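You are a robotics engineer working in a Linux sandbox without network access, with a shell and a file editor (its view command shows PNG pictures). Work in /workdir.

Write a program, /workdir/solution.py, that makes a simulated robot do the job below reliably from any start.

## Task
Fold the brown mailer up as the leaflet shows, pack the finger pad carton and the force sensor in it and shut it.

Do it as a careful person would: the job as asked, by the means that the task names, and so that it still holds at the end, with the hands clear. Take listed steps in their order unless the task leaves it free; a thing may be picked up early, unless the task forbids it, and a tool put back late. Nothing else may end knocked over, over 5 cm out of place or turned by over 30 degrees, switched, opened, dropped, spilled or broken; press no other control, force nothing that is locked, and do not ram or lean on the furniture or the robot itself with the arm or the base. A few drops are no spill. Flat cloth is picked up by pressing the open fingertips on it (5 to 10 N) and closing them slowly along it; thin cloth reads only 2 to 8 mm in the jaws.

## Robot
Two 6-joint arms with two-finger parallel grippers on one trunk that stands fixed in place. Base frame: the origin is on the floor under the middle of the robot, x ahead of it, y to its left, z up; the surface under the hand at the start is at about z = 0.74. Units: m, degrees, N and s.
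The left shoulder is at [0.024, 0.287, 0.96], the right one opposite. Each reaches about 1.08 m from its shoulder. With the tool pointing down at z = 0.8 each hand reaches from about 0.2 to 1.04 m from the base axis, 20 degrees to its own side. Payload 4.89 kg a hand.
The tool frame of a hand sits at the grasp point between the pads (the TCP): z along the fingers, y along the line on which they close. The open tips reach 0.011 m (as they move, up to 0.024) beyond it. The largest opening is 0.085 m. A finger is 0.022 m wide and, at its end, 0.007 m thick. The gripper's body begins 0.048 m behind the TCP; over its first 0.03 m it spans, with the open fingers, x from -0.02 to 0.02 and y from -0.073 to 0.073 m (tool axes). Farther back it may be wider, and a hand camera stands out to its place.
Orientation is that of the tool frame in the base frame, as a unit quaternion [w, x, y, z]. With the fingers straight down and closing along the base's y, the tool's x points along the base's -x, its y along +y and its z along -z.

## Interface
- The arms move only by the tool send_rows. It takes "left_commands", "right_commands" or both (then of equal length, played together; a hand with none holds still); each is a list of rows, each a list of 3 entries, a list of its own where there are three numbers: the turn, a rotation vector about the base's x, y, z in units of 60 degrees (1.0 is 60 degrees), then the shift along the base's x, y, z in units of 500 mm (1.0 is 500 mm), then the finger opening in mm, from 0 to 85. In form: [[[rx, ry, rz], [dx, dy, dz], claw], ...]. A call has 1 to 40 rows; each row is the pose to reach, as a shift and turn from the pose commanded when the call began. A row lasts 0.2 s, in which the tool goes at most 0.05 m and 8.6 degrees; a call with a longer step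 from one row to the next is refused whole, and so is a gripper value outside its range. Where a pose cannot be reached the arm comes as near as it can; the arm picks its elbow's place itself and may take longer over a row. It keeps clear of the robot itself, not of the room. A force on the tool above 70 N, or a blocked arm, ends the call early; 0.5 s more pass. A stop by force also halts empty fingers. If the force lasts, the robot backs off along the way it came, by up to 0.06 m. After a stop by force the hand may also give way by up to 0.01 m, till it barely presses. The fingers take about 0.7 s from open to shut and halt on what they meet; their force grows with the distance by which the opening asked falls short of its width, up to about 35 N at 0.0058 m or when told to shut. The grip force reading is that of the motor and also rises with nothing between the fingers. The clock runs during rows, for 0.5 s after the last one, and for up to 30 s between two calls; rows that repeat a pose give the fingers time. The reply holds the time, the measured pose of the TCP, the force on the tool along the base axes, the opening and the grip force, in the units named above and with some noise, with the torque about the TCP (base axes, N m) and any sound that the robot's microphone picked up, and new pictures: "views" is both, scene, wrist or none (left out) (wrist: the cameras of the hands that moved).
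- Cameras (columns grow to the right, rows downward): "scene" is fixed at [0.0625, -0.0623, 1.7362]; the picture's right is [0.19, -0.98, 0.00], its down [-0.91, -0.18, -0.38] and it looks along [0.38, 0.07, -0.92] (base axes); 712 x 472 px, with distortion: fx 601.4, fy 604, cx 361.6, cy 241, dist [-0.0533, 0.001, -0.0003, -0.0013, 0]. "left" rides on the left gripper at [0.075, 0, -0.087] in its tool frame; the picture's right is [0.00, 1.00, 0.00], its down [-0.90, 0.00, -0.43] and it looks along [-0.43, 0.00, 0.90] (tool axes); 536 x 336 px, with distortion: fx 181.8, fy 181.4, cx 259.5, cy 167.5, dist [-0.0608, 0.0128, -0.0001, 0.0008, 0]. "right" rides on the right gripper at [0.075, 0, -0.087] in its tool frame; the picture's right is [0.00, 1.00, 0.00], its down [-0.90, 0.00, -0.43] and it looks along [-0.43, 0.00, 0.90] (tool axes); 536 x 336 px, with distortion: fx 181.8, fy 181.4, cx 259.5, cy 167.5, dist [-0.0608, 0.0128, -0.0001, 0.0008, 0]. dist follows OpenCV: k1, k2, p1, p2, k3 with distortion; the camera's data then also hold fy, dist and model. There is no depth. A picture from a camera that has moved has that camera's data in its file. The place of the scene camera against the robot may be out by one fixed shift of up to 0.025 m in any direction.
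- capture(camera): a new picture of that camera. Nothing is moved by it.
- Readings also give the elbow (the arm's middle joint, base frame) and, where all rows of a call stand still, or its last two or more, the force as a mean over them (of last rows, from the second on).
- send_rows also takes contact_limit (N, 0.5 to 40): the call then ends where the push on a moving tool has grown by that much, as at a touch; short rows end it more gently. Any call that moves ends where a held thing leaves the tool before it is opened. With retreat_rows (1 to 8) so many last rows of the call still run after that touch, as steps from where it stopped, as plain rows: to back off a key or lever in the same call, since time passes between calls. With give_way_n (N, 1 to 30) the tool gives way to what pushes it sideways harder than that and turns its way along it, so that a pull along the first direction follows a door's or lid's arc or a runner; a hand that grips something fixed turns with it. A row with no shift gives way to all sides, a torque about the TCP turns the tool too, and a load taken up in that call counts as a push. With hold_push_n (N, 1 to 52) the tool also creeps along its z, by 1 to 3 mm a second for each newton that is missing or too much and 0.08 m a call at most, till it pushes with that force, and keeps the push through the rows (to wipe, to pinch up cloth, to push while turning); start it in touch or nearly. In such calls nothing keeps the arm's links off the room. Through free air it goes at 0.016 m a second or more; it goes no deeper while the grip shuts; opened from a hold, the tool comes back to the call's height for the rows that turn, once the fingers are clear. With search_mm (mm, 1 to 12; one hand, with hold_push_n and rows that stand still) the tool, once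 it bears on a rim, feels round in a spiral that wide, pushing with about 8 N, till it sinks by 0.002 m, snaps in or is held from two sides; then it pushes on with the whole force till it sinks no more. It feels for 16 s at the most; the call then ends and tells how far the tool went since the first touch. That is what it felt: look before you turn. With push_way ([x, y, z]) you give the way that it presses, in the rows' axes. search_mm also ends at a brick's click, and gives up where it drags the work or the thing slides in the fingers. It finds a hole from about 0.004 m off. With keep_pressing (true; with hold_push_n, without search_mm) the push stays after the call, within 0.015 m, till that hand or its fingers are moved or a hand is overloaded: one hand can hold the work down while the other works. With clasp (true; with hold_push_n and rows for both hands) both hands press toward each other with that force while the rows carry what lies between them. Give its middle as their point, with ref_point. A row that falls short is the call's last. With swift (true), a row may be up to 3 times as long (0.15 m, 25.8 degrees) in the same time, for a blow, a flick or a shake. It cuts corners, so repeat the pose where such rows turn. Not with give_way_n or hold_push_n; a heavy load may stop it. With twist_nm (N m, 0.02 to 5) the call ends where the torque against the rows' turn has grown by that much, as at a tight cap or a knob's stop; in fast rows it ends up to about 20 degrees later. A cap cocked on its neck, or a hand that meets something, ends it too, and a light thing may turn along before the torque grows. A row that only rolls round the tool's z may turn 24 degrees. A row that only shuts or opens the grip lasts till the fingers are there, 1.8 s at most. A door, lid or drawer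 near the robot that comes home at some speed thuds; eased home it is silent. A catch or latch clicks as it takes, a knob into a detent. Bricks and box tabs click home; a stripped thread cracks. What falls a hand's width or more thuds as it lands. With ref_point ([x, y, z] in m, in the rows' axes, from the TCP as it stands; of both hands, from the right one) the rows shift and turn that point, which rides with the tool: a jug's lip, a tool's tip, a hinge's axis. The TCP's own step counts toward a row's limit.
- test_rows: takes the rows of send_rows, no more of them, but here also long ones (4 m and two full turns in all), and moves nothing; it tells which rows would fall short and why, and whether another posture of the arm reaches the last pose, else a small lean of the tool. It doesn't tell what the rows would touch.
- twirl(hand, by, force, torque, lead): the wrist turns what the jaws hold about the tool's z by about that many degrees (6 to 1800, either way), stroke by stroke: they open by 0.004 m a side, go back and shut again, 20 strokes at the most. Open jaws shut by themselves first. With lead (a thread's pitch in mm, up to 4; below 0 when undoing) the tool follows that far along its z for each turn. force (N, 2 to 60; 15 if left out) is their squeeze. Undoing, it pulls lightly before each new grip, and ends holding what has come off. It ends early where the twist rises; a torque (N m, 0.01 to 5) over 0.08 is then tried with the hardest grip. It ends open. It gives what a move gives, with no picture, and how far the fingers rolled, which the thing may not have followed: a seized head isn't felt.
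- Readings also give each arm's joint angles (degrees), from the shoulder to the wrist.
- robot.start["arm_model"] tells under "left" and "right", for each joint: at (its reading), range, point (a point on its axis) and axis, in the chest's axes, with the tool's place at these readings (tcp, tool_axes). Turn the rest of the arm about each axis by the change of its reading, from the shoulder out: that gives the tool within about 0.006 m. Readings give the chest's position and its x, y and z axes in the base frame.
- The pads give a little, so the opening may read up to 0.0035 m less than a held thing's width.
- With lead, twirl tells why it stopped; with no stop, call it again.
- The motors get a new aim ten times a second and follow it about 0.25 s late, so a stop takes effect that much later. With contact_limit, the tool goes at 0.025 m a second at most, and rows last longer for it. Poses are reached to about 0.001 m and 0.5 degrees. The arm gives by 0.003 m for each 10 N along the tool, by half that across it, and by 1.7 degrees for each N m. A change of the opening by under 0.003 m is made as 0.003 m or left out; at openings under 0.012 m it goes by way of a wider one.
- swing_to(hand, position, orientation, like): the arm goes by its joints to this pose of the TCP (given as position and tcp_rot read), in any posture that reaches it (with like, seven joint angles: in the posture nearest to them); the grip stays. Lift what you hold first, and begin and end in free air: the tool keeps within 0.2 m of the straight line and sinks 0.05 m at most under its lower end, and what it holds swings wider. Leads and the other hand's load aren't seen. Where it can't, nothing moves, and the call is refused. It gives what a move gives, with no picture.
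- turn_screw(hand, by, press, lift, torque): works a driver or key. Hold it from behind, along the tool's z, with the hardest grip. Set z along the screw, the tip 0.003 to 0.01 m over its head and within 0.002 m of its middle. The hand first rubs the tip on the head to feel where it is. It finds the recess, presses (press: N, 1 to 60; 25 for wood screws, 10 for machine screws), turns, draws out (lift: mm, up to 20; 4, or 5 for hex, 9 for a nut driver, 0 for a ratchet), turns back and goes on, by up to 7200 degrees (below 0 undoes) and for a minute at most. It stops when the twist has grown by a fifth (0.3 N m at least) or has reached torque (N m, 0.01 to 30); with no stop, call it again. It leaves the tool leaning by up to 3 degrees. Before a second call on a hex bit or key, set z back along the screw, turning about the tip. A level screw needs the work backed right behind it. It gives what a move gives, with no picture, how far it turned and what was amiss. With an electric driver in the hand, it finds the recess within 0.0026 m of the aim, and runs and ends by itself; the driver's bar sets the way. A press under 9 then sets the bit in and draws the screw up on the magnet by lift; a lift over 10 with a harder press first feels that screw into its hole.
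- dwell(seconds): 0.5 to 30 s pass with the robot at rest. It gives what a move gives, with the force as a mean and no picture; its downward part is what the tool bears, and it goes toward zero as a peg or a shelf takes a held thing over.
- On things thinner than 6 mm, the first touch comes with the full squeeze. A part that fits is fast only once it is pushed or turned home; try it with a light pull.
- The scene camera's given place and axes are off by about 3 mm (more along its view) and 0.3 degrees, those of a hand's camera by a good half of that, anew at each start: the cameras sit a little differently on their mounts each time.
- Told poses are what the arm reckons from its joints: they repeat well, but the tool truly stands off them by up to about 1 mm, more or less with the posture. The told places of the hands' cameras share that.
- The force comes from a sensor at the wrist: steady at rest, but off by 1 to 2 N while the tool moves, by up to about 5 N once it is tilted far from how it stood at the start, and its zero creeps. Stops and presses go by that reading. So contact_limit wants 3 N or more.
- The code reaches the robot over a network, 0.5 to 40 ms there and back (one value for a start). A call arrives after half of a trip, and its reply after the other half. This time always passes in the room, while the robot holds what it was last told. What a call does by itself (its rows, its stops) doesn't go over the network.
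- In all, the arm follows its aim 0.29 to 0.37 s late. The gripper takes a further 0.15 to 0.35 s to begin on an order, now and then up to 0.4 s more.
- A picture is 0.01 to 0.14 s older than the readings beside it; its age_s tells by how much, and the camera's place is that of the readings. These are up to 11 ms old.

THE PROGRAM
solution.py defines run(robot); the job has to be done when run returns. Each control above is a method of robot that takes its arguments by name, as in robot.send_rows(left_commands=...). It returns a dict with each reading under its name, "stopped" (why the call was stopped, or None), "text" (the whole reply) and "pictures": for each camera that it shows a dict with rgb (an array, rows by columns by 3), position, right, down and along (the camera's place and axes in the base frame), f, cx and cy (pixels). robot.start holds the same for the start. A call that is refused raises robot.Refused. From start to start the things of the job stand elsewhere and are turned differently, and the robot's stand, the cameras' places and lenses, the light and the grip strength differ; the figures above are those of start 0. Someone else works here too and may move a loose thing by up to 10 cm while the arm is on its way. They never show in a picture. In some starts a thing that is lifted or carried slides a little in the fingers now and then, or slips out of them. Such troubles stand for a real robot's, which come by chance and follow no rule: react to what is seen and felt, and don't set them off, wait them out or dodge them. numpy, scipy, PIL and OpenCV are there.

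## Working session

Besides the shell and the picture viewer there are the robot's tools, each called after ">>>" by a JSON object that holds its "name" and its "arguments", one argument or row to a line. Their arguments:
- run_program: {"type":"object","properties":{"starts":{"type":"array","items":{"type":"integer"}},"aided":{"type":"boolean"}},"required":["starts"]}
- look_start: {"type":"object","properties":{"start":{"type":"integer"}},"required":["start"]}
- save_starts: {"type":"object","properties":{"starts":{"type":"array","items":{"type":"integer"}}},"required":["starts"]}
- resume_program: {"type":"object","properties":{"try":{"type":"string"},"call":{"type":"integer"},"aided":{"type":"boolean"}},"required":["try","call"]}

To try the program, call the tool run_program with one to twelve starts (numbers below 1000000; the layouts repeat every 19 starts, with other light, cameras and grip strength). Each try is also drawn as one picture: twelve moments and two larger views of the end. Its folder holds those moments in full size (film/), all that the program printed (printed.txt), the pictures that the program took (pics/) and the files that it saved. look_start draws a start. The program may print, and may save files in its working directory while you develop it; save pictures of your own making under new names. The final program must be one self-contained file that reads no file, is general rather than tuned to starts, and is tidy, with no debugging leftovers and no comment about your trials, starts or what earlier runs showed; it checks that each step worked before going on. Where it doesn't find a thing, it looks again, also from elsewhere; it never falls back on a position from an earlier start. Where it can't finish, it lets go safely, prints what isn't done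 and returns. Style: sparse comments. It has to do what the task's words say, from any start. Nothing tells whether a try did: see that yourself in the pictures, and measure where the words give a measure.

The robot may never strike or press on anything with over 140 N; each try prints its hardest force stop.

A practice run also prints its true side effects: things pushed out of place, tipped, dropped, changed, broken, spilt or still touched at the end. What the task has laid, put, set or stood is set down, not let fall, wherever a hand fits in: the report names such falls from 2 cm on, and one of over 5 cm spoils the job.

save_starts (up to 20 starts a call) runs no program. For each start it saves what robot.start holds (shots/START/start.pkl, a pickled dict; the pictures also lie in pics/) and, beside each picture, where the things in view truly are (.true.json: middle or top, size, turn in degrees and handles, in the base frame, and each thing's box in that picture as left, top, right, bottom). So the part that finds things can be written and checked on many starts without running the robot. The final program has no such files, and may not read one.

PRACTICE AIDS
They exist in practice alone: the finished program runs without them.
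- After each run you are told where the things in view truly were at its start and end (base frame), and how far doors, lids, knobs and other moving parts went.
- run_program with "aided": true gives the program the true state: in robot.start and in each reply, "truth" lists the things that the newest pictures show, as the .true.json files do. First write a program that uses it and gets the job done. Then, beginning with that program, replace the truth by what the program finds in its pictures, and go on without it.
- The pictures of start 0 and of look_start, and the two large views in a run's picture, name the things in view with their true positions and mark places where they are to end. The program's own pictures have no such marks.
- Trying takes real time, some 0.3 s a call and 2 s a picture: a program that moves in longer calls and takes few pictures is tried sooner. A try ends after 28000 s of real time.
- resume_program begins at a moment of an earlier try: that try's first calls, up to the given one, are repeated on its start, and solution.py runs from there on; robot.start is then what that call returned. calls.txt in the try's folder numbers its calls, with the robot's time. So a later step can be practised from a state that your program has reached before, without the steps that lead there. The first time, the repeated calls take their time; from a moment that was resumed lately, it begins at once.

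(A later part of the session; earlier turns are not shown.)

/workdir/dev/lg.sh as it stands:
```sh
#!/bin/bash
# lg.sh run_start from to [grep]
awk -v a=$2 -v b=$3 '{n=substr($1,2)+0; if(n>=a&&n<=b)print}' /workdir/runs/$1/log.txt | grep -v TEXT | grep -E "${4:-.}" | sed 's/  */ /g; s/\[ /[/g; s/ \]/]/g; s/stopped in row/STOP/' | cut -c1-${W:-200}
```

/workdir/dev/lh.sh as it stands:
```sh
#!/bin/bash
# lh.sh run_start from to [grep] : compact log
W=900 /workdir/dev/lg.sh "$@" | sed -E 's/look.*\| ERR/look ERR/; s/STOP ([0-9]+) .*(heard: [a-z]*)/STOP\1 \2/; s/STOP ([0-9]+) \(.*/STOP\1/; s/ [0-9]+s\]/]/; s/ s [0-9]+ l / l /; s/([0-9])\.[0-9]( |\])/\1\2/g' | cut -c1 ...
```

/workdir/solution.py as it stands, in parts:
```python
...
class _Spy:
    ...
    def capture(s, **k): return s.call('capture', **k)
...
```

>>> {"name": "run_program", "arguments": {
  "starts": [102,100],
  "aided": true
}}

```text
start 102: the program ran to its end; ended at 639 s after 313 calls; force stops 0; side effects: none; picture: runs/061_start102/film.png
truly, at the start (base frame, m): brown mailer middle [0.472, 0.091, 0.741], turned -96.0 degrees; finger pad carton middle [0.645, -0.217, 0.749], turned 154.0 degrees; brown mailer inside top [0.476, 0.091, 0.743], turned -96.0 degrees; force sensor middle [0.596, 0.273, 0.749], turned 17.0 degrees; brown mailer left inner wall middle [0.493, 0.284, 0.741], turned to -0.0 degrees (shut 90.0, open 0.0); brown mailer right inner wall middle [0.451, -0.102, 0.741], turned to -0.0 degrees (shut 90.0, open 0.0); brown mailer left wall top middle [0.489, 0.25, 0.741], turned to -0.0 degrees (shut 90.0, open 0.0); brown mailer right wall top middle [0.454, -0.068, 0.741], turned to -0.0 degrees (shut 90.0, open 0.0); brown mailer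 right back ear middle [0.536, -0.027, 0.741], turned to 0.0 degrees (shut 90.0, open 0.0); brown mailer right lid wing middle [0.613, -0.03, 0.741], turned to 0.0 degrees (shut 90.0, open 0.0); brown mailer right outer wall middle [0.458, -0.033, 0.741], turned to -0.0 degrees (shut 90.0, open 0.0); brown mailer left outer wall middle [0.485, 0.215, 0.741], turned to -0.0 degrees (shut 90.0, open 0.0); brown mailer left back ear middle [0.56, 0.192, 0.741], turned to 0.0 degrees (shut 90.0, open 0.0); brown mailer left lid wing middle [0.636, 0.178, 0.741], turned to 0.0 degrees (shut 90.0, open 0.0); brown mailer left front ear middle [0.408, 0.209, 0.741], turned to -0.0 degrees (shut 90.0, open 0.0); brown mailer right front ear middle [0.384, -0.01, 0.741], turned to -0.0 degrees (shut 90.0, open 0.0)
truly, at the end (base frame, m): brown mailer right wall top middle [0.406, -0.099, 0.804], turned to 93.5 degrees (shut 90.0, open 0.0); brown mailer left wall top middle [0.429, 0.08, 0.804], turned to 94.3 degrees (shut 90.0, open 0.0); brown mailer right outer wall middle [0.405, -0.103, 0.773], turned to 89.6 degrees (shut 90.0, open 0.0); brown mailer left outer wall middle [0.429, 0.083, 0.773], turned to 89.6 degrees (shut 90.0, open 0.0); brown mailer right lid wing middle [0.409, -0.091, 0.78], turned to 90.6 degrees (shut 90.0, open 0.0); brown mailer left lid wing middle [0.43, 0.071, 0.78], turned to 91.1 degrees (shut 90.0, open 0.0); brown mailer right inner wall middle [0.406, -0.096, 0.773], turned to 85.8 degrees (shut 90.0, open 0.0); brown mailer left inner wall middle [0.428, 0.076, 0.773], turned to 85.0 degrees (shut 90.0, open 0.0); brown mailer lid middle [0.417, -0.01, 0.802], turned to 91.5 degrees (shut 90.0, open 0.0); brown mailer tuck flap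 middle [0.374, -0.004, 0.772], turned to 88.1 degrees (shut 90.0, open 0.0); brown mailer front wall middle [0.371, -0.004, 0.773], turned to 89.2 degrees (shut 90.0, open 0.0); brown mailer back wall middle [0.463, -0.016, 0.773], turned to 91.2 degrees (shut 90.0, open 0.0)
truly, parts that move: brown mailer left inner wall turns from 90 (shut) to 0 (open) degrees: -0 at the start, -3.6 to 109.4 on the way, 85 at the end; brown mailer right inner wall turns from 90 (shut) to 0 (open) degrees: -0 at the start, -0 to 109.4 on the way, 85.8 at the end; brown mailer left wall top turns from 90 (shut) to 0 (open) degrees: -0 at the start, -2.8 to 98 on the way, 94.3 at the end; brown mailer right wall top turns from 90 (shut) to 0 (open) degrees: -0 at the start, -1.4 to 94.4 on the way, 93.5 at the end; brown mailer right back ear turns from 90 (shut) to 0 (open) degrees: 0 at the start, -4.5 to 145.7 on the way, 89.4 at the end; brown mailer right lid wing turns from 90 (shut) to 0 (open) degrees: 0 at the start, 0 to 155 on the way, 90.6 at the end; brown mailer right outer wall turns from 90 (shut) to 0 (open) degrees: -0 at the start, -0.4 to 90.4 on the way, 89.6 at the end; brown mailer left outer wall turns from 90 (shut) to 0 (open) degrees: -0 at the start, -2.4 to 90.4 on the way, 89.6 at the end
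The mailer is folded, packed and shut.

start 100: the program ran to its end; ended at 1031 s after 526 calls; force stops 0; side effects: none; picture: runs/061_start100/film.png
truly, at the start (base frame, m): brown mailer middle [0.513, -0.053, 0.741], turned -39.0 degrees; finger pad carton middle [0.466, -0.257, 0.749], turned -93.0 degrees; brown mailer inside top [0.516, -0.049, 0.743], turned -39.0 degrees; force sensor middle [0.489, 0.221, 0.749], turned -32.0 degrees; brown mailer right front ear middle [0.551, -0.181, 0.741], turned to -0.0 degrees (shut 90.0, open 0.0); brown mailer tuck flap middle [0.656, 0.124, 0.741], turned to -0.0 degrees (shut 90.0, open 0.0); brown mailer right wall top middle [0.637, -0.153, 0.741], turned to -0.0 degrees (shut 90.0, open 0.0); brown mailer right inner wall middle [0.664, -0.175, 0.741], turned to -0.0 degrees (shut 90.0, open 0.0); brown mailer right outer wall middle [0.61, -0.131, 0.741], turned to -0.0 degrees (shut 90.0, open 0.0); brown mailer left lid wing middle [0.529, 0.133, 0.741], turned to 0.0 degrees (shut 90.0, open 0.0); brown mailer front wall middle [0.464, -0.113, 0.741], turned to 0.0 degrees (shut 90.0, open 0.0); brown mailer lid middle [0.611, 0.067, 0.741], turned to -0.0 degrees (shut 90.0, open 0.0); leaflet middle [0.831, 0.007, 0.873], turned -94.0 degrees; brown mailer right back ear middle [0.647, -0.063, 0.741], turned to 0.0 degrees (shut 90.0, open 0.0); brown mailer right lid wing middle [0.691, 0.001, 0.741], turned to 0.0 degrees (shut 90.0, open 0.0); pen pot middle [0.848, 0.58, 0.789], turned -90.0 degrees
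truly, at the end (base frame, m): brown mailer left wall top middle [0.426, 0.09, 0.804], turned to 93.7 degrees (shut 90.0, open 0.0); brown mailer right wall top middle [0.42, -0.091, 0.804], turned to 93.2 degrees (shut 90.0, open 0.0); brown mailer left outer wall middle [0.426, 0.093, 0.773], turned to 89.6 degrees (shut 90.0, open 0.0); brown mailer right outer wall middle [0.42, -0.094, 0.773], turned to 89.6 degrees (shut 90.0, open 0.0); brown mailer left lid wing middle [0.428, 0.08, 0.78], turned to 92.6 degrees (shut 90.0, open 0.0); brown mailer right lid wing middle [0.423, -0.082, 0.78], turned to 91.3 degrees (shut 90.0, open 0.0); brown mailer left inner wall middle [0.426, 0.086, 0.773], turned to 85.6 degrees (shut 90.0, open 0.0); brown mailer right inner wall middle [0.42, -0.087, 0.773], turned to 86.1 degrees (shut 90.0, open 0.0); brown mailer lid middle [0.423, 0.0, 0.802], turned to 91.5 degrees (shut 90.0, open 0.0); brown mailer front wall middle [0.376, 0.001, 0.773], turned to 89.2 degrees (shut 90.0, open 0.0); brown mailer back wall middle [0.469, -0.002, 0.773], turned to 91.2 degrees (shut 90.0, open 0.0)
truly, parts that move: brown mailer right front ear turns from 90 (shut) to 0 (open) degrees: -0 at the start, -5.9 to 157.7 on the way, 89.4 at the end; brown mailer tuck flap turns from 90 (shut) to 0 (open) degrees: -0 at the start, -0 to 107.2 on the way, 88.1 at the end; brown mailer right wall top turns from 90 (shut) to 0 (open) degrees: -0 at the start, -1.4 to 98.5 on the way, 93.2 at the end; brown mailer right inner wall turns from 90 (shut) to 0 (open) degrees: -0 at the start, -0.1 to 110 on the way, 86.1 at the end; brown mailer right outer wall turns from 90 (shut) to 0 (open) degrees: -0 at the start, -0.7 to 90.5 on the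 way, 89.6 at the end; brown mailer left lid wing turns from 90 (shut) to 0 (open) degrees: 0 at the start, 0 to 158.1 on the way, 92.6 at the end; brown mailer front wall turns from 90 (shut) to 0 (open) degrees: 0 at the start, 0 to 139 on the way, 89.2 at the end; brown mailer lid turns from 90 (shut) to 0 (open) degrees: -0 at the start, -1.2 to 91.5 on the way, 91.5 at the end
[202] STUCK look  the mailer was not seen where it should be
[202] STUCK look right scene the mailer was not seen where it should be
[202] STUCK fold_ears right the mailer was not seen where it should be
[229] STUCK look  the mailer was not seen where it should be
[229] STUCK look right scene the mailer was not seen where it should be
[229] STUCK fold_ears right the mailer was not seen where it should be
[262] STUCK look  the mailer was not seen where it should be
[262] STUCK look right scene the mailer was not seen where it should be
[262] STUCK fold_ears right the mailer was not seen where it should be
[295] STUCK look  the mailer was not seen where it should be
[295] STUCK look right scene the mailer was not seen where it should be
[295] STUCK fold_ears right the mailer was not seen where it should be
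The mailer is folded, packed and shut.
```

```bash
cd /workdir; dev/lh.sh 061_start100 130 330 | head -230
```

```text
[131] look ERR [-0 -0 -0] z0 t0 
[131] > fold_back 
[131] > raise_back 
[132] raise_back 1034 l [-200 199 119] o0 F[-2 0 1] r [238 -7 175] o0 F[0 0. 0] 
[133] grip_front 942 l [-200 199 119] o0 F[-2 -0 1] r [28 -59 76] o34 F[1. 0 0] 
[134] grip_front 943 l [-200 199 119] o0 F[-2 0. 1] r [28 -52 38] o34 F[1 0 -0] 
[135] grip_card 937 l [-200 199 119] o0 F[-2 0 1] r [28 -52 37.] o2 F[1 0 0] 
[136] raise_back 1036 l [-200 199 119] o0 F[-2 -0 1] r [28 -71 51] o2 F[3 2 2] 
[137] raise_back 1037 l [-109 237 29] o0 F[-3. 0. 2.] r [28 -71 51] o2 F[3 2 2] 
[138] raise_back 1038 l [-55 236 14] o0 F[-2 -0 1] r [28 -71 51] o2 F[3 2 2] 
[139] raise_back 1039 l [-55 236 14] o0 F[-2 0. 1] r [28 -69 89] o30 F[1 0 0] 
[140] raise_back 1041 l [-55 236 14] o0 F[-2 0 1] r [35 0 110] o0 F[1 0 0] 
[141] press_at 922 l [-55 236 14] o0 F[-2 0 1] r [35 0 28.] o0 F[1 0 0] 
[142] press_at 923 l [-55 236 14] o0 F[-2 0 1] r [35 0 8] o0 F[1 0 1] 
[143] press_at 924 l [-55 236 14] o0 F[-2 0 1] r [36. 0 4] o0 F[0 -3 18] 
[144] sweep_bar 1023 l [-55 43 181] o0 F[-0 0. 1] r [35 0 4] o0 F[0 -4 20] 
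[145] sweep_bar 1024 d l [-55 43 181] o0 F[-1. 0 1] r [35 0 4.] o0 F[0 -3 20] 
[146] sweep_bar 1025 l [-55 194 117] o0 F[-2 -0 1] r [35 0 4.] o0 F[0 -3 21.] 
[147] raise_back 1044 l [-55 194 117.] o0 F[-2 -0 2] r [35 -0 99] o0 F[1 0. -0] 
[148] rest 710 l [-55 195. 117.] o0 F[-2 -0 2.] r [239 -9 175.] o0 F[1. 0 0] 
[150] look ERR [-0 -1 -0] z-0 t0 bw=45.9
[151] fold_back 1056 l [-63 194. 117.] o0 F[-2 -0 1] r [190. -0. 120] o56 F[1. 0 0] 
[152] press_at 922 l [-63 194 117.] o0 F[-2 -0 1] r [161 0 28] o56 F[0 -0 0] 
[153] press_at 923 l [-63 193 117.] o0 F[-2 -0 1] r [161 0 9] o56 F[1. -0 0] 
[154] press_at 924 l [-63 193 117] o0 F[-2 -0 1] r [161 1 5] o58 F[-1 1 33] 
[155] sweep_bar 1023 l [-55 -99. 108] o0 F[0 -0 1] r [161 1 5] o58 F[-1 1 33] 
[156] sweep_bar 1024 d l [-55 -99 108] o0 F[-0 -0 1] r [161 1 5] o58 F[-1 1 33] 
[157] sweep_bar 1025 l [-55 124 168] o0 F[-3. -0 2.] r [161 1 5] o58 F[-2 1 34] 
[158] fold_back 1059 l [-220 39 200] o0 F[-1 -0 0] r [161 1 5] o58 F[-1 1 33] 
[159] fold_back 1060 l [-219 41 200] o0 F[-1 0 0] r [162 0 91] o56 F[1. -0 0] STOP3
[160] fold_back 1060 l [-219 41. 200] o0 F[-1 -0 1.] r [161 0 112.] o56 F[1 0 -0] 
[161] rest 710 l [-240 -9 174] o0 F[-1. 0 0] r [240 -9 175] o0 F[0 0. -0] 
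[164] look ERR [-0 -0 -0] z0 t0 
[164] > fold_ears left
[164] > hold_front right
[165] grip_front 942 l [-239 -9 174] o0 F[-0 0. 0] r [28 -57 76] o34 F[1 0 0] 
[166] grip_front 943 l [-239 -9 174] o0 F[-1 -0 0] r [28 -52 38] o34 F[1 0 1.] 
[167] grip_card 937 l [-239 -9 174] o0 F[-0 -0 0] r [28 -52 37] o2 F[1 0 1] 
[168] hold_front 948 l [-239 -9 174] o0 F[-1 0. 0] r [28 -47 37] o2 F[0 0 0] 
[168] > fold_ear left front
[169] fold_ear 1077 l [-109 -72 22] o0 F[-1 0 1] r [28 -47 37] o2 F[1 0 0] 
[170] fold_ear 1079 l [-65 -26 22] o0 F[-1. 1 1] r [28 -47 37] o2 F[0. -0 0] 
[171] fold_ear 1080 d l [-65 -26 22] o0 F[-0 0 1] r [28 -47 37] o2 F[0 -0 0] 
[172] fold_ear 1081 l [-149 -14 35] o0 F[-2 -0 0] r [28 -47 37] o2 F[1. 0 0] 
[172] > fold_ear left back
[173] fold_ear 1077 l [-115 76 16] o0 F[-2 0 1] r [28 -47 37] o2 F[0 0 0] 
[174] fold_ear 1079 l [-64 30. 22] o0 F[-3 1 1] r [28 -47 37] o2 F[1 -1. 0] 
[175] fold_ear 1080 d l [-64 30. 22] o0 F[-3 0 1] r [28 -47 37] o2 F[1 -0 0] 
[176] fold_ear 1081 l [-150 14 35] o0 F[-2 -0 1] r [28 -47 37] o2 F[1 0 0] 
[177] fold_ears 1091 l [-150 15 97] o0 F[-2 -0 1] r [28 -47 37] o2 F[1 0. 0] 
[179] look ERR [0 -0 -0] z0 t0 bw=67 fw=87 lbe=84 lfe=92.3
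[179] ear left front ear [-78. -524.]
[179] ear left back ear [-449. -735.]
[180] free_front 951 l [-148 14 97.] o0 F[-3 -0 1.] r [28 -58 122.] o34 F[1 0 0] 
[181] rest 710 l [-239 -9 175] o0 F[-1 -0 0.] r [240. -9 175] o0 F[0 0 0] 
[184] look ERR [-0 -0 -0] z-0 t0 lbe=84 lfe=92.3
[184] > fold_ears right
[184] > hold_front left
[185] grip_front 942 l [-28. -56 76] o34 F[-0 -0 0] r [241. -10 175] o0 F[0 0 0] 
[186] grip_front 943 l [-28. -51 38] o34 F[-1 -0 0] r [241. -10 175] o0 F[0 0 0] 
[187] grip_card 937 l [-28 -51 38.] o2 F[-1 -0 1.] r [241. -10 175] o0 F[1. 0 0] 
[188] hold_front 948 l [-28 -47. 38] o2 F[-3. 0. 5] r [241. -10 175] o0 F[0 0 0] 
[188] > fold_ear right front
[189] fold_ear 1077 l [-28 -47 38] o2 F[-0 -0 1] r [110 -72 22] o0 F[1 -0 1] 
[190] fold_ear 1079 l [-28 -47 38] o2 F[-2 1 1] r [65 -25 22] o0 F[2 -0 0] 
[191] fold_ear 1080 d l [-28 -47 38] o2 F[-1 0 0] r [65 -25 22] o0 F[2 -0 1] 
[192] fold_ear 1081 l [-28 -47. 38.] o2 F[-1. 0 1] r [149 -14 34] o0 F[1 0 1] 
[192] > fold_ear right back
[193] fold_ear 1077 l [-28 -46 38.] o2 F[-0 -0 1] r [115 77 16] o0 F[2 0 2] 
[194] fold_ear 1079 l [-28. -46 38] o2 F[-0 0 0] r [64 30 22] o0 F[2 -0 2] 
[195] fold_ear 1080 d l [-27 -46 38] o2 F[-0 -0 1] r [64 30 22] o0 F[2 0 2] 
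[196] fold_ear 1081 l [-27 -47 37] o2 F[-1. 0 1] r [150. 15 35.] o0 F[2 1 2] 
[197] fold_ears 1091 l [-27 -47 37] o2 F[-0 0. 1.] r [150 15 97] o0 F[3. 0 2.] 
[202] STUCK look ERR [-1. -0 -0] z0 t0 bw=70 fw=87 lbe=84 lfe=92 rbe=84 rfe=91.2
[202] STUCK look ERR [-1. -0 -0] z0 t0 bw=70 fw=87 lbe=84 lfe=92 rbe=84 rfe=91.2
[202] STUCK fold_ears: the mailer was not seen where it should be [419. -2 -92] fw=88 bw=66 l=1 t=-0 lfe=85 lbe=85 rfe=85 rbe=85 | ERR [-1. -0 -0] z0 t0 bw=70 fw=87 lbe=84 lfe=92 rbe=84 rfe=
[203] let_go 1386 l [-27 -47. 38.] o2 F[-0 0 1] r [242 6 160] o0 F[3 1 2] 
[204] let_go 1386 l [-27 -47. 37] o2 F[-0 -0 0] r [242 6 160] o0 F[3 1 2] STOP1
[205] let_go 1386 l [-27 -47. 37] o14 F[-0 -0 0] r [242 6 160] o0 F[3 1 2] 
[206] let_go 1386 l [-69 -51 143] o14 F[-0 -0 0.] r [242 6 160] o0 F[3 1 2] 
[207] rest 710 l [-239 -10 175] o0 F[-0 0. 0] r [240 -9 174] o0 F[1 0 0] 
[210] look ERR [-0 -0 -0] z-0 t0 lbe=84 lfe=92 rbe=84 rfe=91.1
[211] rest 710 l [-239 -10 175] o0 F[-1 -0 0] r [239 -9 174] o0 F[1 0 0] 
[211] > fold_ears right
[211] > hold_front left
[212] grip_front 942 l [-28 -56. 77] o34 F[-1 -0 0] r [239 -9 174] o0 F[1. 0. 0] 
[213] grip_front 943 l [-28 -51 38] o34 F[-0 0 0] r [239 -9 174] o0 F[1. 0 0.] 
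[214] grip_card 937 l [-28 -51 37] o2 F[-0 0 0] r [239 -9 174] o0 F[1 0 -0] 
[215] hold_front 948 l [-27 -47 37] o2 F[-0 -0 0] r [239 -9 174] o0 F[1 0. 0.] 
[215] > fold_ear right front
[216] fold_ear 1077 l [-27 -47 37] o2 F[-0 -0 0] r [109 -72 21] o0 F[1 0. 1] 
[217] fold_ear 1079 l [-28. -47 37] o2 F[-1 0 0] r [65 -26 21] o0 F[2 -0 1] 
[218] fold_ear 1080 d l [-28. -47 37] o2 F[-1 0 0] r [65 -26. 21] o0 F[2. -1. 1] 
[219] fold_ear 1081 l [-27 -47 37] o2 F[-0 -0 0] r [149 -15. 34] o0 F[1 0 1] 
[219] > fold_ear right back
[220] fold_ear 1077 l [-27 -47 37] o2 F[-0 -0 0] r [115. 76 15] o0 F[3 0 2] 
[221] fold_ear 1079 l [-27 -47 37] o2 F[-0 0. 0] r [64 29 21] o0 F[2 0 2] 
[222] fold_ear 1080 d l [-27 -47 37] o2 F[-0 0 0] r [64 29 21] o0 F[2 0 2] 
[223] fold_ear 1081 l [-27 -47 37] o2 F[-0 -0 0] r [150 14 35] o0 F[3 0 2] 
[224] fold_ears 1091 l [-27 -47 37] o2 F[-0 -0 0] r [150 15 97] o0 F[3. 0 1] 
[229] STUCK look ERR [-0 -0 0.] z0 t0 bw=67 fw=87 lbe=84 lfe=92 rbe=85 rfe=93.6
[229] STUCK look ERR [-0 -0 0.] z0 t0 bw=67 fw=87 lbe=84 lfe=92 rbe=85 rfe=93.6
[229] STUCK fold_ears: the mailer was not seen where it should be [420. -2 -93] fw=88 bw=70 l=0 t=1 lfe=85 lbe=85 rfe=85 rbe=85 | ERR [-0 -0 0.] z0 t0 bw=67 fw=87 lbe=84 lfe=92 rbe=85 rfe=93
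[230] let_go 1386 l [-27 -47 37] o2 F[-0 0 0] r [242 5 159] o0 F[2 1. 2] 
[231] let_go 1386 l [-27 -47 37] o2 F[-0 -0 0] r [242 5 159] o0 F[2 1 2] STOP1
[232] let_go 1386 l [-27 -47 37] o14 F[-0 -0 0] r [242 5 159] o0 F[2 1 2] 
[233] let_go 1386 l [-69 -51 143] o14 F[-0 -0 0] r [242 5 159] o0 F[2 1 2] 
[234] rest 710 l [-239 -10. 174] o0 F[-1. -0 0] r [240 -9 174] o0 F[1 0 0.] 
[237] look ERR [-0. -0 -0] z-0 t0 lbe=84 lfe=92 rbe=85 rfe=93.5
[237] > seek force sensor
[240] find fs [540. 230. 0.] 10 err [0. 0.] yaw -33 tilt 0 z 0.749
[240] items fs [540. 230. 0.] err [0. 0.] fpc [529 -340 266] err [-1 -0] edge 322.0
[240] > seek finger pad carton
[243] find fpc [529 -340 266.] 2 err [-1 -0] yaw -94 tilt 0 z 0.749
[243] items fs [540. 230. 0.] err [0. 0.] fpc [529 -340 266.] err [-1 -0] edge 322.0
[244] rest 710 l [-240 -9 174] o0 F[-1 -0 0] r [240. -9 175] o0 F[1 0 0] 
[244] > fold_ears right
[244] > hold_front left
[245] grip_front 942 l [-28 -56 76] o34 F[-0 -0 0] r [240 -9 175] o0 F[1 0. 0] 
[246] grip_front 943 l [-28 -51 38] o34 F[-0 0 0] r [240. -9 175] o0 F[1 0 0] 
[247] grip_card 937 l [-28 -51 37] o2 F[-0 0 0] r [240. -9 175] o0 F[1 0 0] 
[248] hold_front 948 l [-28. -47 37] o2 F[-0 0 0] r [240. -10. 175] o0 F[1 -0 0] 
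[248] > fold_ear right front
[249] fold_ear 1077 l [-28 -47 37] o2 F[-0 -0 1.] r [109 -72 22] o0 F[1 0. 1] 
[250] fold_ear 1079 l [-28 -47 37] o2 F[-1 0 1] r [65 -26 22] o0 F[2 -0 0] 
[251] fold_ear 1080 d l [-28 -47 37] o2 F[-1 0 0] r [65 -26 22] o0 F[2 0. 0] 
[252] fold_ear 1081 l [-28. -47 37] o2 F[-0 0 0] r [150 -15 35] o0 F[1 0 1] 
[252] > fold_ear right back
[253] fold_ear 1077 l [-27 -47 37] o2 F[-0 0. 1.] r [115 76 16] o0 F[3 1. 2] 
[254] fold_ear 1079 l [-28 -47. 37] o2 F[0. -0 1] r [64 30 21] o0 F[2. 0 2] 
[255] fold_ear 1080 d l [-28 -47. 37] o2 F[-0 0 1] r [64 30. 21] o0 F[2 0 2] 
[256] fold_ear 1081 l [-28 -47 37] o2 F[-0 0 1] r [149 15 34] o0 F[2 1 2] 
[257] fold_ears 1091 l [-28 -47 37] o2 F[-0 -0 1] r [149 14 97] o0 F[3. 1 2] 
[262] STUCK look ERR [-0 -0 -0.] z0 t0 bw=66 fw=87 lbe=84 lfe=92 rbe=85 rfe=94.0
[262] STUCK look ERR [-0 -0 -0.] z0 t0 bw=66 fw=87 lbe=84 lfe=92 rbe=85 rfe=94.0
[262] STUCK fold_ears: the mailer was not seen where it should be [420 -2 -93] fw=88 bw=67 l=1 t=0 lfe=85 lbe=85 rfe=85 rbe=85 | ERR [-0 -0 -0.] z0 t0 bw=66 fw=87 lbe=84 lfe=92 rbe=85 rfe=94
[263] let_go 1386 l [-28. -47 37] o2 F[-0 -0 1] r [242 5 159] o0 F[3. 1 2] 
[264] let_go 1386 l [-28. -47 37] o2 F[-0 -0 0] r [242 5 159] o0 F[3 1 2] STOP1
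[265] let_go 1386 l [-27 -47 37] o14 F[-0 -0 1.] r [242 5 159] o0 F[3 1 2] 
[266] let_go 1386 l [-69 -51 143.] o14 F[-0 -0 0] r [242 5 159] o0 F[3. 1 2] 
[267] rest 710 l [-239 -9 175] o0 F[-0 -0 0] r [240 -9 175] o0 F[1 0 0.] 
[270] look ERR [-0 -0 -0] z-0 t0 lbe=84 lfe=92 rbe=85 rfe=94.0
[270] > seek force sensor
[273] find fs [540. 230. 0.] 11 err [0. 0.] yaw -33 tilt 0 z 0.749
[273] items fs [540. 230. 0.] err [0. 0.] fpc [529 -340 266.] err [-1 -0] edge 322.0
[273] > seek finger pad carton
[276] find fpc [529 -340 266.] 2 err [-1 -0] yaw -94 tilt 0 z 0.749
[276] items fs [540. 230. 0.] err [0. 0.] fpc [529 -340 266.] err [-1 -0] edge 322.0
[277] rest 710 l [-239 -9 175] o0 F[-0 -0 0] r [240 -10. 175] o0 F[1 -0 0] 
[277] > fold_ears right
[277] > hold_front left
[278] grip_front 942 l [-28 -56 77] o34 F[-0 -0 0] r [240 -10. 175] o0 F[1 -0 -0] 
[279] grip_front 943 l [-28 -51 38] o34 F[-0 -0 0] r [240 -9 175] o0 F[1 0. 0.] 
[280] grip_card 937 l [-28 -51. 37] o2 F[-0 0. 1.] r [240 -10. 175] o0 F[1 0 -0] 
[281] hold_front 948 l [-28. -47 37] o2 F[-1 -0 1] r [240 -10. 175] o0 F[1 0 -0] 
[281] > fold_ear right front
[282] fold_ear 1077 l [-27 -47 37] o2 F[-1. -0 0] r [109 -73. 22.] o0 F[2. -0 1] 
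[283] fold_ear 1079 l [-28 -47 37] o2 F[-1 0 0] r [65 -26 22.] o0 F[2 -1 1] 
[284] fold_ear 1080 d l [-28 -47 37] o2 F[-1 -0 0] r [65. -26 21] o0 F[2 -0 2.] 
[285] fold_ear 1081 l [-28. -47 37] o2 F[-1 0 1] r [149 -15 35.] o0 F[1 0 1] 
[285] > fold_ear right back
[286] fold_ear 1077 l [-28 -47 37] o2 F[-0 -0 1] r [115. 76. 16] o0 F[3 1. 2] 
[287] fold_ear 1079 l [-28 -47. 37] o2 F[-0 -0 1.] r [64 30 22.] o0 F[2 0 2] 
[288] fold_ear 1080 d l [-28 -47 37] o2 F[-0 -0 0] r [64 30 22] o0 F[2 0 2] 
[289] fold_ear 1081 l [-28. -47 37] o2 F[-0 -0 0] r [150. 14 35] o0 F[2 1 2.] 
[290] fold_ears 1091 l [-28 -47 37] o2 F[-0 0. 0] r [150. 14 97] o0 F[3 0 2] 
[295] STUCK look ERR [-0 -0 0] z0 t0 bw=66 fw=88 lbe=84 lfe=92 rbe=85 rfe=94.2
[295] STUCK look ERR [-0 -0 0] z0 t0 bw=66 fw=88 lbe=84 lfe=92 rbe=85 rfe=94.2
[295] STUCK fold_ears: the mailer was not seen where it should be [421 -1 -94.] fw=88 bw=67 l=0 t=0 lfe=85 lbe=85 rfe=85 rbe=85 | ERR [-0 -0 0] z0 t0 bw=66 fw=88 lbe=84 lfe=92 rbe=85 rfe=94.
[296] let_go 1386 l [-28 -47 37] o2 F[-0 0 0] r [243 6. 159] o0 F[3 1 2.] 
[297] let_go 1386 l [-28 -47 37] o2 F[-0 -0 0] r [243 6. 159] o0 F[3 1 1] STOP1
[298] let_go 1386 l [-28 -47 37] o14 F[-0 -0 0] r [243 6. 159] o0 F[3 1 2.] 
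[299] let_go 1386 l [-69. -50 143] o14 F[-0 0. 0] r [243 6. 159] o0 F[3 1 2] 
[300] rest 710 l [-240. -10 175.] o0 F[-0 -0 0] r [240 -9 175.] o0 F[1 0 0] 
[303] look ERR [-0 -0 -0] z-0 t0 lbe=84 lfe=92 rbe=85 rfe=94.2
[303] > seek force sensor
[306] find fs [540. 230. 0.] 9 err [0. 0.] yaw -33 tilt 0 z 0.749
[306] items fs [540. 230. 0.] err [0. 0.] fpc [529 -340 266.] err [-1 -0] edge 322.0
[306] > seek finger pad carton
[309] find fpc [529 -340 266.] 2 err [-1 -0] yaw -94 tilt 0 z 0.749
[309] items fs [540. 230. 0.] err [0. 0.] fpc [529 -340 266.] err [-1 -0] edge 322.0
[310] rest 710 l [-240 -10. 174] o0 F[-0 -0 0] r [239 -10 175] o0 F[1 0. 0] 
[310] > fold_ears right
[310] > hold_front left
[311] grip_front 942 l [-28 -39 77] o34 F[-0 -0 0] r [239 -10 175] o0 F[1 0 0] 
[312] grip_front 943 l [-29 -42 38] o34 F[-0 0 0] r [239 -10 175] o0 F[1 0. 0] 
[313] grip_card 937 l [-28 -42 39.] o3 F[0 -0 3] r [239 -10 175] o0 F[1 0 0] 
[314] hold_front 948 l [-27 -47 37] o2 F[0 0 0] r [239 -10 175] o0 F[1 0 0] 
[314] > fold_ear right front
[315] fold_ear 1077 l [-27 -47 37] o2 F[0. 0 0] r [109 -72 21] o0 F[1 -0 1] 
[316] fold_ear 1079 l [-27 -47 37] o2 F[-0 1 0] r [65 -26 22] o0 F[2 -1 0] 
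[317] fold_ear 1080 d l [-27 -47 37] o2 F[-0 1 0] r [65 -26 22] o0 F[2 -1. 1] 
[318] fold_ear 1081 l [-27 -47 37] o2 F[-0 0 0] r [150 -15 35] o0 F[1 0 1.] 
[318] > fold_ear right back
[319] fold_ear 1077 l [-27 -47 37] o2 F[-0 -0 0] r [115 76 16] o0 F[3 1 2] 
[320] fold_ear 1079 l [-27 -47 37] o2 F[0 0 0] r [65 29 22.] o0 F[2 0 2] 
[321] fold_ear 1080 d l [-27 -47 37] o2 F[0. 0 0] r [64 29 21] o0 F[2 0 2] 
[322] fold_ear 1081 l [-27 -47 37] o2 F[0 -0 0] r [149 15. 34] o0 F[3. 1. 2] 
[323] fold_ears 1091 l [-27 -47 37] o2 F[-0 0 0] r [149 14 97] o0 F[3 1 2] 
[325] look ERR [-0 -1 -0] z0 t0 bw=66 fw=87 lbe=84 lfe=92 rbe=85 rfe=94.3
[325] ear right front ear [-80. -519.]
[325] ear right back ear [-577. -1060.]
[326] free_front 951 l [-28 -59 122.] o34 F[-0 0 0] r [149. 15 97] o0 F[3 1 2] 
[327] rest 710 l [-239 -9 174] o0 F[-0 -0 0] r [240 -9 175] o0 F[1 0 -0] 
[330] look ERR [-0 -0 -0] z-0 t0 lbe=84 lfe=92 rbe=85 rfe=94.3
[330] > roll_side right
```

```bash
cd /workdir && grep -n "roll_side left" runs/061_start102/log.txt; dev/lh.sh 061_start102 160 222; diff <(awk '{print $1,$2,$3}' runs/060_start102/calls.txt | head -200) <(awk '{print $1,$2,$3}' runs/061_start102/calls.txt | head -200) | head -20
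```

```text
178:[177 375s] > roll_side left
[160] stand_back 1210 l [48 -57 37] o3 F[-5 0 2] r [79 56. 51] o0 F[3 1 -2.] STOP13
[161] stand_back 1211 l [48 -56. 37] o2 F[-0 -0 1] r [73 81 33] o0 F[-2 2 0] 
[162] stand_back 1214 l [49 -45 37] o2 F[-0 -1 3] r [74. 81 33] o0 F[-1 2 -0] 
[163] stand_back 1210 l [49. -51 37.] o3 F[-19 4 7] r [76 47 49] o0 F[19 -3 -0] 
[164] stand_back 1211 l [49 -45 37] o2 F[-1 -0 1] r [74 81 33] o0 F[-2 2. 0] 
[165] stand_back 1215 l [49 -45 37] o2 F[-0 -0 0] r [199 59 99] o0 F[-2 1 -0] 
[166] free_front 951 l [48 -48 121] o34 F[-0 -0 -0] r [199 59 99] o0 F[-2. 1 -0] 
[167] rest 710 l [-240 -8 173] o0 F[-0 -0 0.] r [239 -10 175] o0 F[0 0 -0] 
[170] look ERR [0 -0 -0] z-0 t0 lbe=84 lfe=92 rbe=89 riw=99 row=89 rwt=80.2
[170] > press_top right
[171] press_top 1159 l [-240 -10 173] o0 F[-0 -0 0] r [87. -9. 76.] o0 F[0 -0 -0] 
[172] press_top 1160 l [-240 -10 173] o0 F[-0 -0 0.] r [86 -9. 65] o0 F[-5 -0 21] 
[173] press_top 1161 l [-240 -10. 173] o0 F[-0 -0 0] r [129 -20 129] o0 F[0 0 -0] 
[174] rest 710 l [-240 -10 173] o0 F[-0 -0 0] r [239 -10 175.] o0 F[-0 0 -0] 
[177] look ERR [0 -0 -0] z-0 t0 lbe=84 lfe=92 riw=84 row=89 rwt=94.4
[177] > roll_side left
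[178] roll_over 1130 l [-253 -0 36] o0 F[-0 -0 0] r [239. -11 175.] o0 F[-0 0 -0] 
[179] roll_over 1131 l [-250 0 11] o0 F[-0 -0 0] r [239. -11 175.] o0 F[-0 1 -0] 
[180] grip_front 942 l [-250 0 12] o0 F[-0 -0 0.] r [27 -49 77] o34 F[0. 0 0] 
[181] grip_front 943 l [-250 0 12.] o0 F[-0 -0 0] r [27 -48. 38] o34 F[0. 0 -1.] 
[182] grip_card 937 l [-250 0 12.] o0 F[0. -0 -0] r [27 -47 37.] o2 F[-0 0. -0] 
[183] roll_over 1133 l [-250 0 12.] o0 F[-0 -0 0] r [27 -48 87] o2 F[-0 1. -1] 
[184] roll_over 1134 l [-211 0 11] o0 F[-0 -0 -0] r [27 -48 87] o2 F[-0 0 -1] 
[185] roll_over 1135 l [-211 0 11] o0 F[-0 0. -1.] r [27 -48 37] o2 F[0 -0 -0] 
[186] roll_over 1136 l [-108 0 105] o0 F[0 0 -0] r [27 -48 37] o2 F[-0 -0 -1] 
[187] roll_over 1138 l [-49 0 70] o0 F[-0 0 2] r [27 -48 37] o3 F[-0 0 -2] 
[188] roll_over 1140 l [-78 0 69] o59 F[-0 -0 1] r [27 -48 37] o2 F[-0 0 -1] 
[189] roll_over 1141 l [-79 0 41] o53 F[-1 -0 2] r [27 -48 37] o2 F[0. 0 -2.] 
[189] > latch left
[190] latch 1166 l [-81 0 26] o36 F[-0 -1 2.] r [27 -48 37] o2 F[0. 1 -1] 
[191] latch 1168 l [-84 0 26] o25 F[-0 -2 -0] r [27. -48 37] o2 F[-0 2 -0] 
[192] latch 1168 l [-85 0 26] o21 F[-0 -3 0] r [26 -48 37] o2 F[-0 2 0.] 
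[193] latch 1171 l [-88 0 26] o16 F[-1 -5 1] r [26 -48 37] o2 F[0 5 -1] 
[194] latch 1171 l [-90. 0 26] o9 F[-0 -0 3] r [27 -48 37] o2 F[0 0 -1.] 
[195] latch 1172 l [-90 0 10] o9 F[-0 1 8] r [27 -48 37] o3 F[0 1 -1] heard: click
[196] latch 1173 l [-88. -0 26] o19 F[-0 -0 -0] r [27 -48 37] o2 F[0 0 -1] 
[197] latch 1176 l [-89 -0. 88] o30 F[-0 -0 0.] r [27 -48 37] o2 F[0 0 -1] 
[197] > press_top left
[198] press_top 1159 l [-88 -7 76] o0 F[-0 0 1.] r [27 -48 37] o2 F[0 0 -1.] 
[199] press_top 1160 l [-87 -6 65] o0 F[-2 0 21.] r [27 -48 37] o3 F[1 0 -0] 
[200] press_top 1161 l [-129 -19 129] o0 F[-0 -0 -0] r [27 -48 37] o2 F[-0 0 -1] 
[201] free_front 951 l [-129 -19 130] o0 F[-0 -0 0] r [28 -51 122] o34 F[0 0 -0] 
[202] rest 710 l [-239 -9 175] o0 F[-0 -1 0.] r [239 -10 175] o0 F[-0 0 -0] 
[205] look ERR [0 -0 -0] z-0 t0 bw=90 fw=89 lbe=89 lfe=89 liw=84 low=89 lwt=94 riw=85 row=89 rwt=94.3
[205] > pack force sensor
[207] rest 710 l [-240. -10. 175] o0 F[-0 -0 0] r [239 -8 175] o0 F[-0 0 -0] 
[210] look ERR [0 -0 -0] z-0 t0 bw=90 fw=89 liw=84 low=89 lwt=94 riw=85 row=89 rwt=94.3
[210] find fs [380 59 0.] 0 err [-215 -213] yaw 17 tilt 0 z 0.749
[210] > put_in force sensor left
[210] > pick force sensor left
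[211] pick 758 l [-292 156 115] o70 F[-0 -0 0] r [239 -8 175.] o0 F[-0 0 -0] 
[212] find fs [598. 273. 0.] 13 err [2. 0.] yaw 17 tilt 0 z 0.749
[213] pick 758 l [-293 156 46] o70 F[-0 -0 0] r [239 -8 175.] o0 F[0 0 -0] 
[214] find fs [598. 273. 0.] 13 err [2. 0.] yaw 17 tilt 0 z 0.749
[215] pick 773 l [-293 156 32] o70 F[-0 -0 0] r [239 -8 175.] o0 F[0 0 -0] 
[216] pick 774 l [-294 156 11] o70 F[-0 -0 1] r [239 -8 175.] o0 F[0. 0. -0] 
[217] pick 775 l [-294 157 5] o44 F[-0 0. 1] r [239 -8 175.] o0 F[0 0 0.] 
[218] put_in 1240 l [-214 -9 20] o44 F[-0 -0 -0] r [239 -8 175.] o0 F[0. 0 -0] 
[221] look ERR [0 -0 -0] z-0 t0 bw=90 fw=89 liw=84 low=89 lwt=94 riw=85 row=89 rwt=94.3
[222] put_in 1242 l [-45 3 92] o44 F[-0 0 -0] r [239 -8. 175.] o0 F[0. 0 -0] 
1,2c1,2
< 1 0.1 s
< 2 0.2 s
---
> 1 0.0 s
> 2 0.1 s
4c4
< 4 3.7 s
---
> 4 3.6 s
6c6
< 6 3.8 s
---
> 6 3.7 s
10,147c10,147
< 10 9.9 s
< 11 13.6 s
< 12 13.6 s
< 13 13.6 s
< 14 13.7 s
```

```bash
cd /workdir && cat > dev/peek.py <<'E'
import numpy as np
def run(robot):
    s = robot.start
    for k in ('left_position','right_position','left_opening','right_opening','left_contact_force','right_contact_force','stopped'): print(k, s.get(k))
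    T = {}
    for c in ('scene','left','right'):
        r = robot.capture(camera=c)
        for t in r.get('truth', []): T[t['name']] = t
    for n, t in T.items():
        if 'mailer' in n: print(n[13:], np.round(np.array(t.get('centre', [0,0,0]))*1000), t.get('now'), t.get('yaw'), t.get('tilt'))
E
cp dev/peek.py solution.py; grep -E "^\[(179|199|202|210|325) " runs/061_start100/log.txt | cut -c1-260; ls runs/061_start100/pics | sed -n '/^19[89]/p;/^20[012]/p'
```

```text
[179 324s] look left scene [418.1  -3.3 -92.6] fw=88.7 bw=67.0 l=1.4 t=-0.3 lfe=85.0 lbe=85.0 agree 0.64 doubt [0.2 0.3 0.1 0.4 0.7 1.3 1.1] fits 1 | ERR [ 0.1 -0.2 -0.3] z0 t0 bw=67.1 fw=87.9 lbe=84.9 lfe=92.3
[179 324s] ear left front ear [ -78. -524.]
[179 324s] ear left back ear [-449. -735.]
[202 379s] STUCK look: the mailer was not seen where it should be [419.   -2.4 -92.6] fw=88.0 bw=66.7 l=1.7 t=-0.2 lfe=85.0 lbe=85.0 rfe=85.0 rbe=85.0 agree 0.38 doubt [0.2 0.2 0.1 0.2 0.4 0.7 1. ] fits 4 | ERR [-1.  -0.1 -0.1] z0 t0 bw=70.1 fw=87.5 lbe=84.8 l
[202 379s] STUCK look: the mailer was not seen where it should be [419.   -2.4 -92.6] fw=88.0 bw=66.7 l=1.7 t=-0.2 lfe=85.0 lbe=85.0 rfe=85.0 rbe=85.0 | ERR [-1.  -0.1 -0.1] z0 t0 bw=70.1 fw=87.5 lbe=84.8 lfe=92.2 rbe=84.4 rfe=91.2
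[202 379s] STUCK fold_ears: the mailer was not seen where it should be [419.   -2.4 -92.6] fw=88.0 bw=66.7 l=1.7 t=-0.2 lfe=85.0 lbe=85.0 rfe=85.0 rbe=85.0 | ERR [-1.  -0.1 -0.1] z0 t0 bw=70.1 fw=87.5 lbe=84.8 lfe=92.2 rbe=84.4 rfe=91.2
[210 394s] look  [420.   -2.6 -93.1] fw=82.6 bw=70.5 l=0.6 t=1.5 lfe=85.0 lbe=85.0 rfe=85.0 rbe=85.0 agree 0.65 doubt [0.1 0.2 0.1 0.3 0.6 1.1 2. ] fits 1 | ERR [-0.2 -0.7 -0.3] z-0 t0 lbe=84.8 lfe=92.2 rbe=84.4 rfe=91.1
[325 645s] look right scene [421.1  -2.2 -94.9] fw=88.9 bw=66.1 l=1.0 t=-0.5 lfe=85.0 lbe=85.0 rfe=85.0 rbe=85.0 agree 0.42 doubt [0.4 0.4 0.1 0.5 0.7 1.  1.3] fits 2 | ERR [-0.6 -1.2 -0.1] z0 t0 bw=66.6 fw=87.8 lbe=84.6 lfe=92.1 rbe=85.1 rfe=94.3
[325 645s] ear right front ear [ -80. -519.]
[325 645s] ear right back ear [ -577. -1060.]
```

>>> {"name": "resume_program", "arguments": {
  "try": "060_start102",
  "call": 190,
  "aided": true
}}

```text
start 102: the program ran to its end; ended at 399 s after 3 calls; force stops 0; side effects: spares mailer front is still touched; picture: runs/062_start102/film.png
truly, at the start (base frame, m): brown mailer middle [0.472, 0.091, 0.741], turned -96.0 degrees; finger pad carton middle [0.645, -0.217, 0.749], turned 154.0 degrees; brown mailer inside top [0.476, 0.091, 0.743], turned -96.0 degrees; force sensor middle [0.596, 0.273, 0.749], turned 17.0 degrees; brown mailer left inner wall middle [0.493, 0.284, 0.741], turned to -0.0 degrees (shut 90.0, open 0.0); brown mailer right inner wall middle [0.451, -0.102, 0.741], turned to -0.0 degrees (shut 90.0, open 0.0); brown mailer left wall top middle [0.489, 0.25, 0.741], turned to -0.0 degrees (shut 90.0, open 0.0); brown mailer right wall top middle [0.454, -0.068, 0.741], turned to -0.0 degrees (shut 90.0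, open 0.0); brown mailer right back ear middle [0.536, -0.027, 0.741], turned to 0.0 degrees (shut 90.0, open 0.0); brown mailer right lid wing middle [0.613, -0.03, 0.741], turned to 0.0 degrees (shut 90.0, open 0.0); brown mailer right outer wall middle [0.458, -0.033, 0.741], turned to -0.0 degrees (shut 90.0, open 0.0); brown mailer left outer wall middle [0.485, 0.215, 0.741], turned to -0.0 degrees (shut 90.0, open 0.0); brown mailer left back ear middle [0.56, 0.192, 0.741], turned to 0.0 degrees (shut 90.0, open 0.0); brown mailer left lid wing middle [0.636, 0.178, 0.741], turned to 0.0 degrees (shut 90.0, open 0.0); brown mailer left front ear middle [0.408, 0.209, 0.741], turned to -0.0 degrees (shut 90.0, open 0.0); brown mailer right front ear middle [0.384, -0.01, 0.741], turned to -0.0 degrees (shut 90.0, open 0.0)
truly, at the end (base frame, m): brown mailer middle [0.421, -0.009, 0.793], turned -93.0 degrees; finger pad carton middle [0.645, -0.217, 0.749], turned 154.0 degrees; brown mailer inside top [0.425, -0.009, 0.794], turned -93.0 degrees; force sensor middle [0.596, 0.273, 0.749], turned 17.0 degrees; brown mailer front wall middle [0.375, -0.006, 0.823], turned to 90.0 degrees (shut 90.0, open 0.0); brown mailer right wall top middle [0.415, -0.099, 0.855], turned to 94.8 degrees (shut 90.0, open 0.0); brown mailer right inner wall middle [0.416, -0.095, 0.825], turned to 84.5 degrees (shut 90.0, open 0.0); brown mailer right outer wall middle [0.416, -0.102, 0.824], turned to 89.6 degrees (shut 90.0, open 0.0); brown mailer left inner wall middle [0.433, 0.185, 0.793], turned to -0.1 degrees (shut 90.0, open 0.0); brown mailer back wall middle [0.467, -0.011, 0.825], turned to 90.8 degrees (shut 90.0, open 0.0); brown mailer lid middle [0.464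, -0.011, 0.901], turned to 0.3 degrees (shut 90.0, open 0.0); brown mailer left wall top middle [0.431, 0.151, 0.793], turned to 0.0 degrees (shut 90.0, open 0.0); brown mailer right lid wing middle [0.458, -0.116, 0.901], turned to 0.9 degrees (shut 90.0, open 0.0); brown mailer left front ear middle [0.4, 0.081, 0.822], turned to 93.2 degrees (shut 90.0, open 0.0); brown mailer left outer wall middle [0.429, 0.116, 0.793], turned to 0.0 degrees (shut 90.0, open 0.0); brown mailer left back ear middle [0.452, 0.082, 0.823], turned to 84.2 degrees (shut 90.0, open 0.0)
truly, parts that move: brown mailer left inner wall turns from 90 (shut) to 0 (open) degrees: -0 at the start, -4.2 to 3.4 on the way, -0.1 at the end; brown mailer right inner wall turns from 90 (shut) to 0 (open) degrees: -0 at the start, -0 to 108.2 on the way, 84.5 at the end; brown mailer left wall top turns from 90 (shut) to 0 (open) degrees: -0 at the start, -3.5 to 3.4 on the way, 0 at the end; brown mailer right wall top turns from 90 (shut) to 0 (open) degrees: -0 at the start, -1.4 to 98.5 on the way, 94.8 at the end; brown mailer right back ear turns from 90 (shut) to 0 (open) degrees: 0 at the start, -4.7 to 147.4 on the way, 89.4 at the end; brown mailer right lid wing turns from 90 (shut) to 0 (open) degrees: 0 at the start, 0 to 1.2 on the way, 0.9 at the end; brown mailer right outer wall turns from 90 (shut) to 0 (open) degrees: -0 at the start, -0.5 to 90.4 on the way, 89.6 at the end; brown mailer left outer wall turns from 90 (shut) to 0 (open) degrees: -0 at the start, -3.5 to 2.3 on the way, 0 at the end
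left_position [0.4361, 0.2592, 0.7657]
right_position [0.372, -0.043, 0.8498]
left_opening 0.0
right_opening 0.0028
left_contact_force [-0.5, -0.5, 0.0]
right_contact_force [0.0, 1.2, -1.4]
stopped None
 [421.  -9. 793.] None -93.0 1
inside [0 0 0] None -93.0 None
front wall [375.  -6. 823.] 90.0 None None
right front ear [390. -97. 822.] 89.4 None None
right wall top [415. -99. 855.] 94.8 None None
right inner wall [416. -95. 825.] 84.5 None None
right outer wall [ 416. -102.  824.] 89.6 None None
left inner wall [433. 185. 793.] -0.1 None None
right back ear [ 442. -100.  823.] 89.4 None None
back wall [467. -11. 825.] 90.8 None None
lid [464. -11. 901.] 0.3 None None
left wall top [431. 151. 793.] 0.0 None None
right lid wing [ 458. -116.  901.] 0.9 None None
left front ear [400.  81. 822.] 93.2 None None
left outer wall [429. 116. 793.] 0.0 None None
left back ear [452.  82. 823.] 84.2 None None
```

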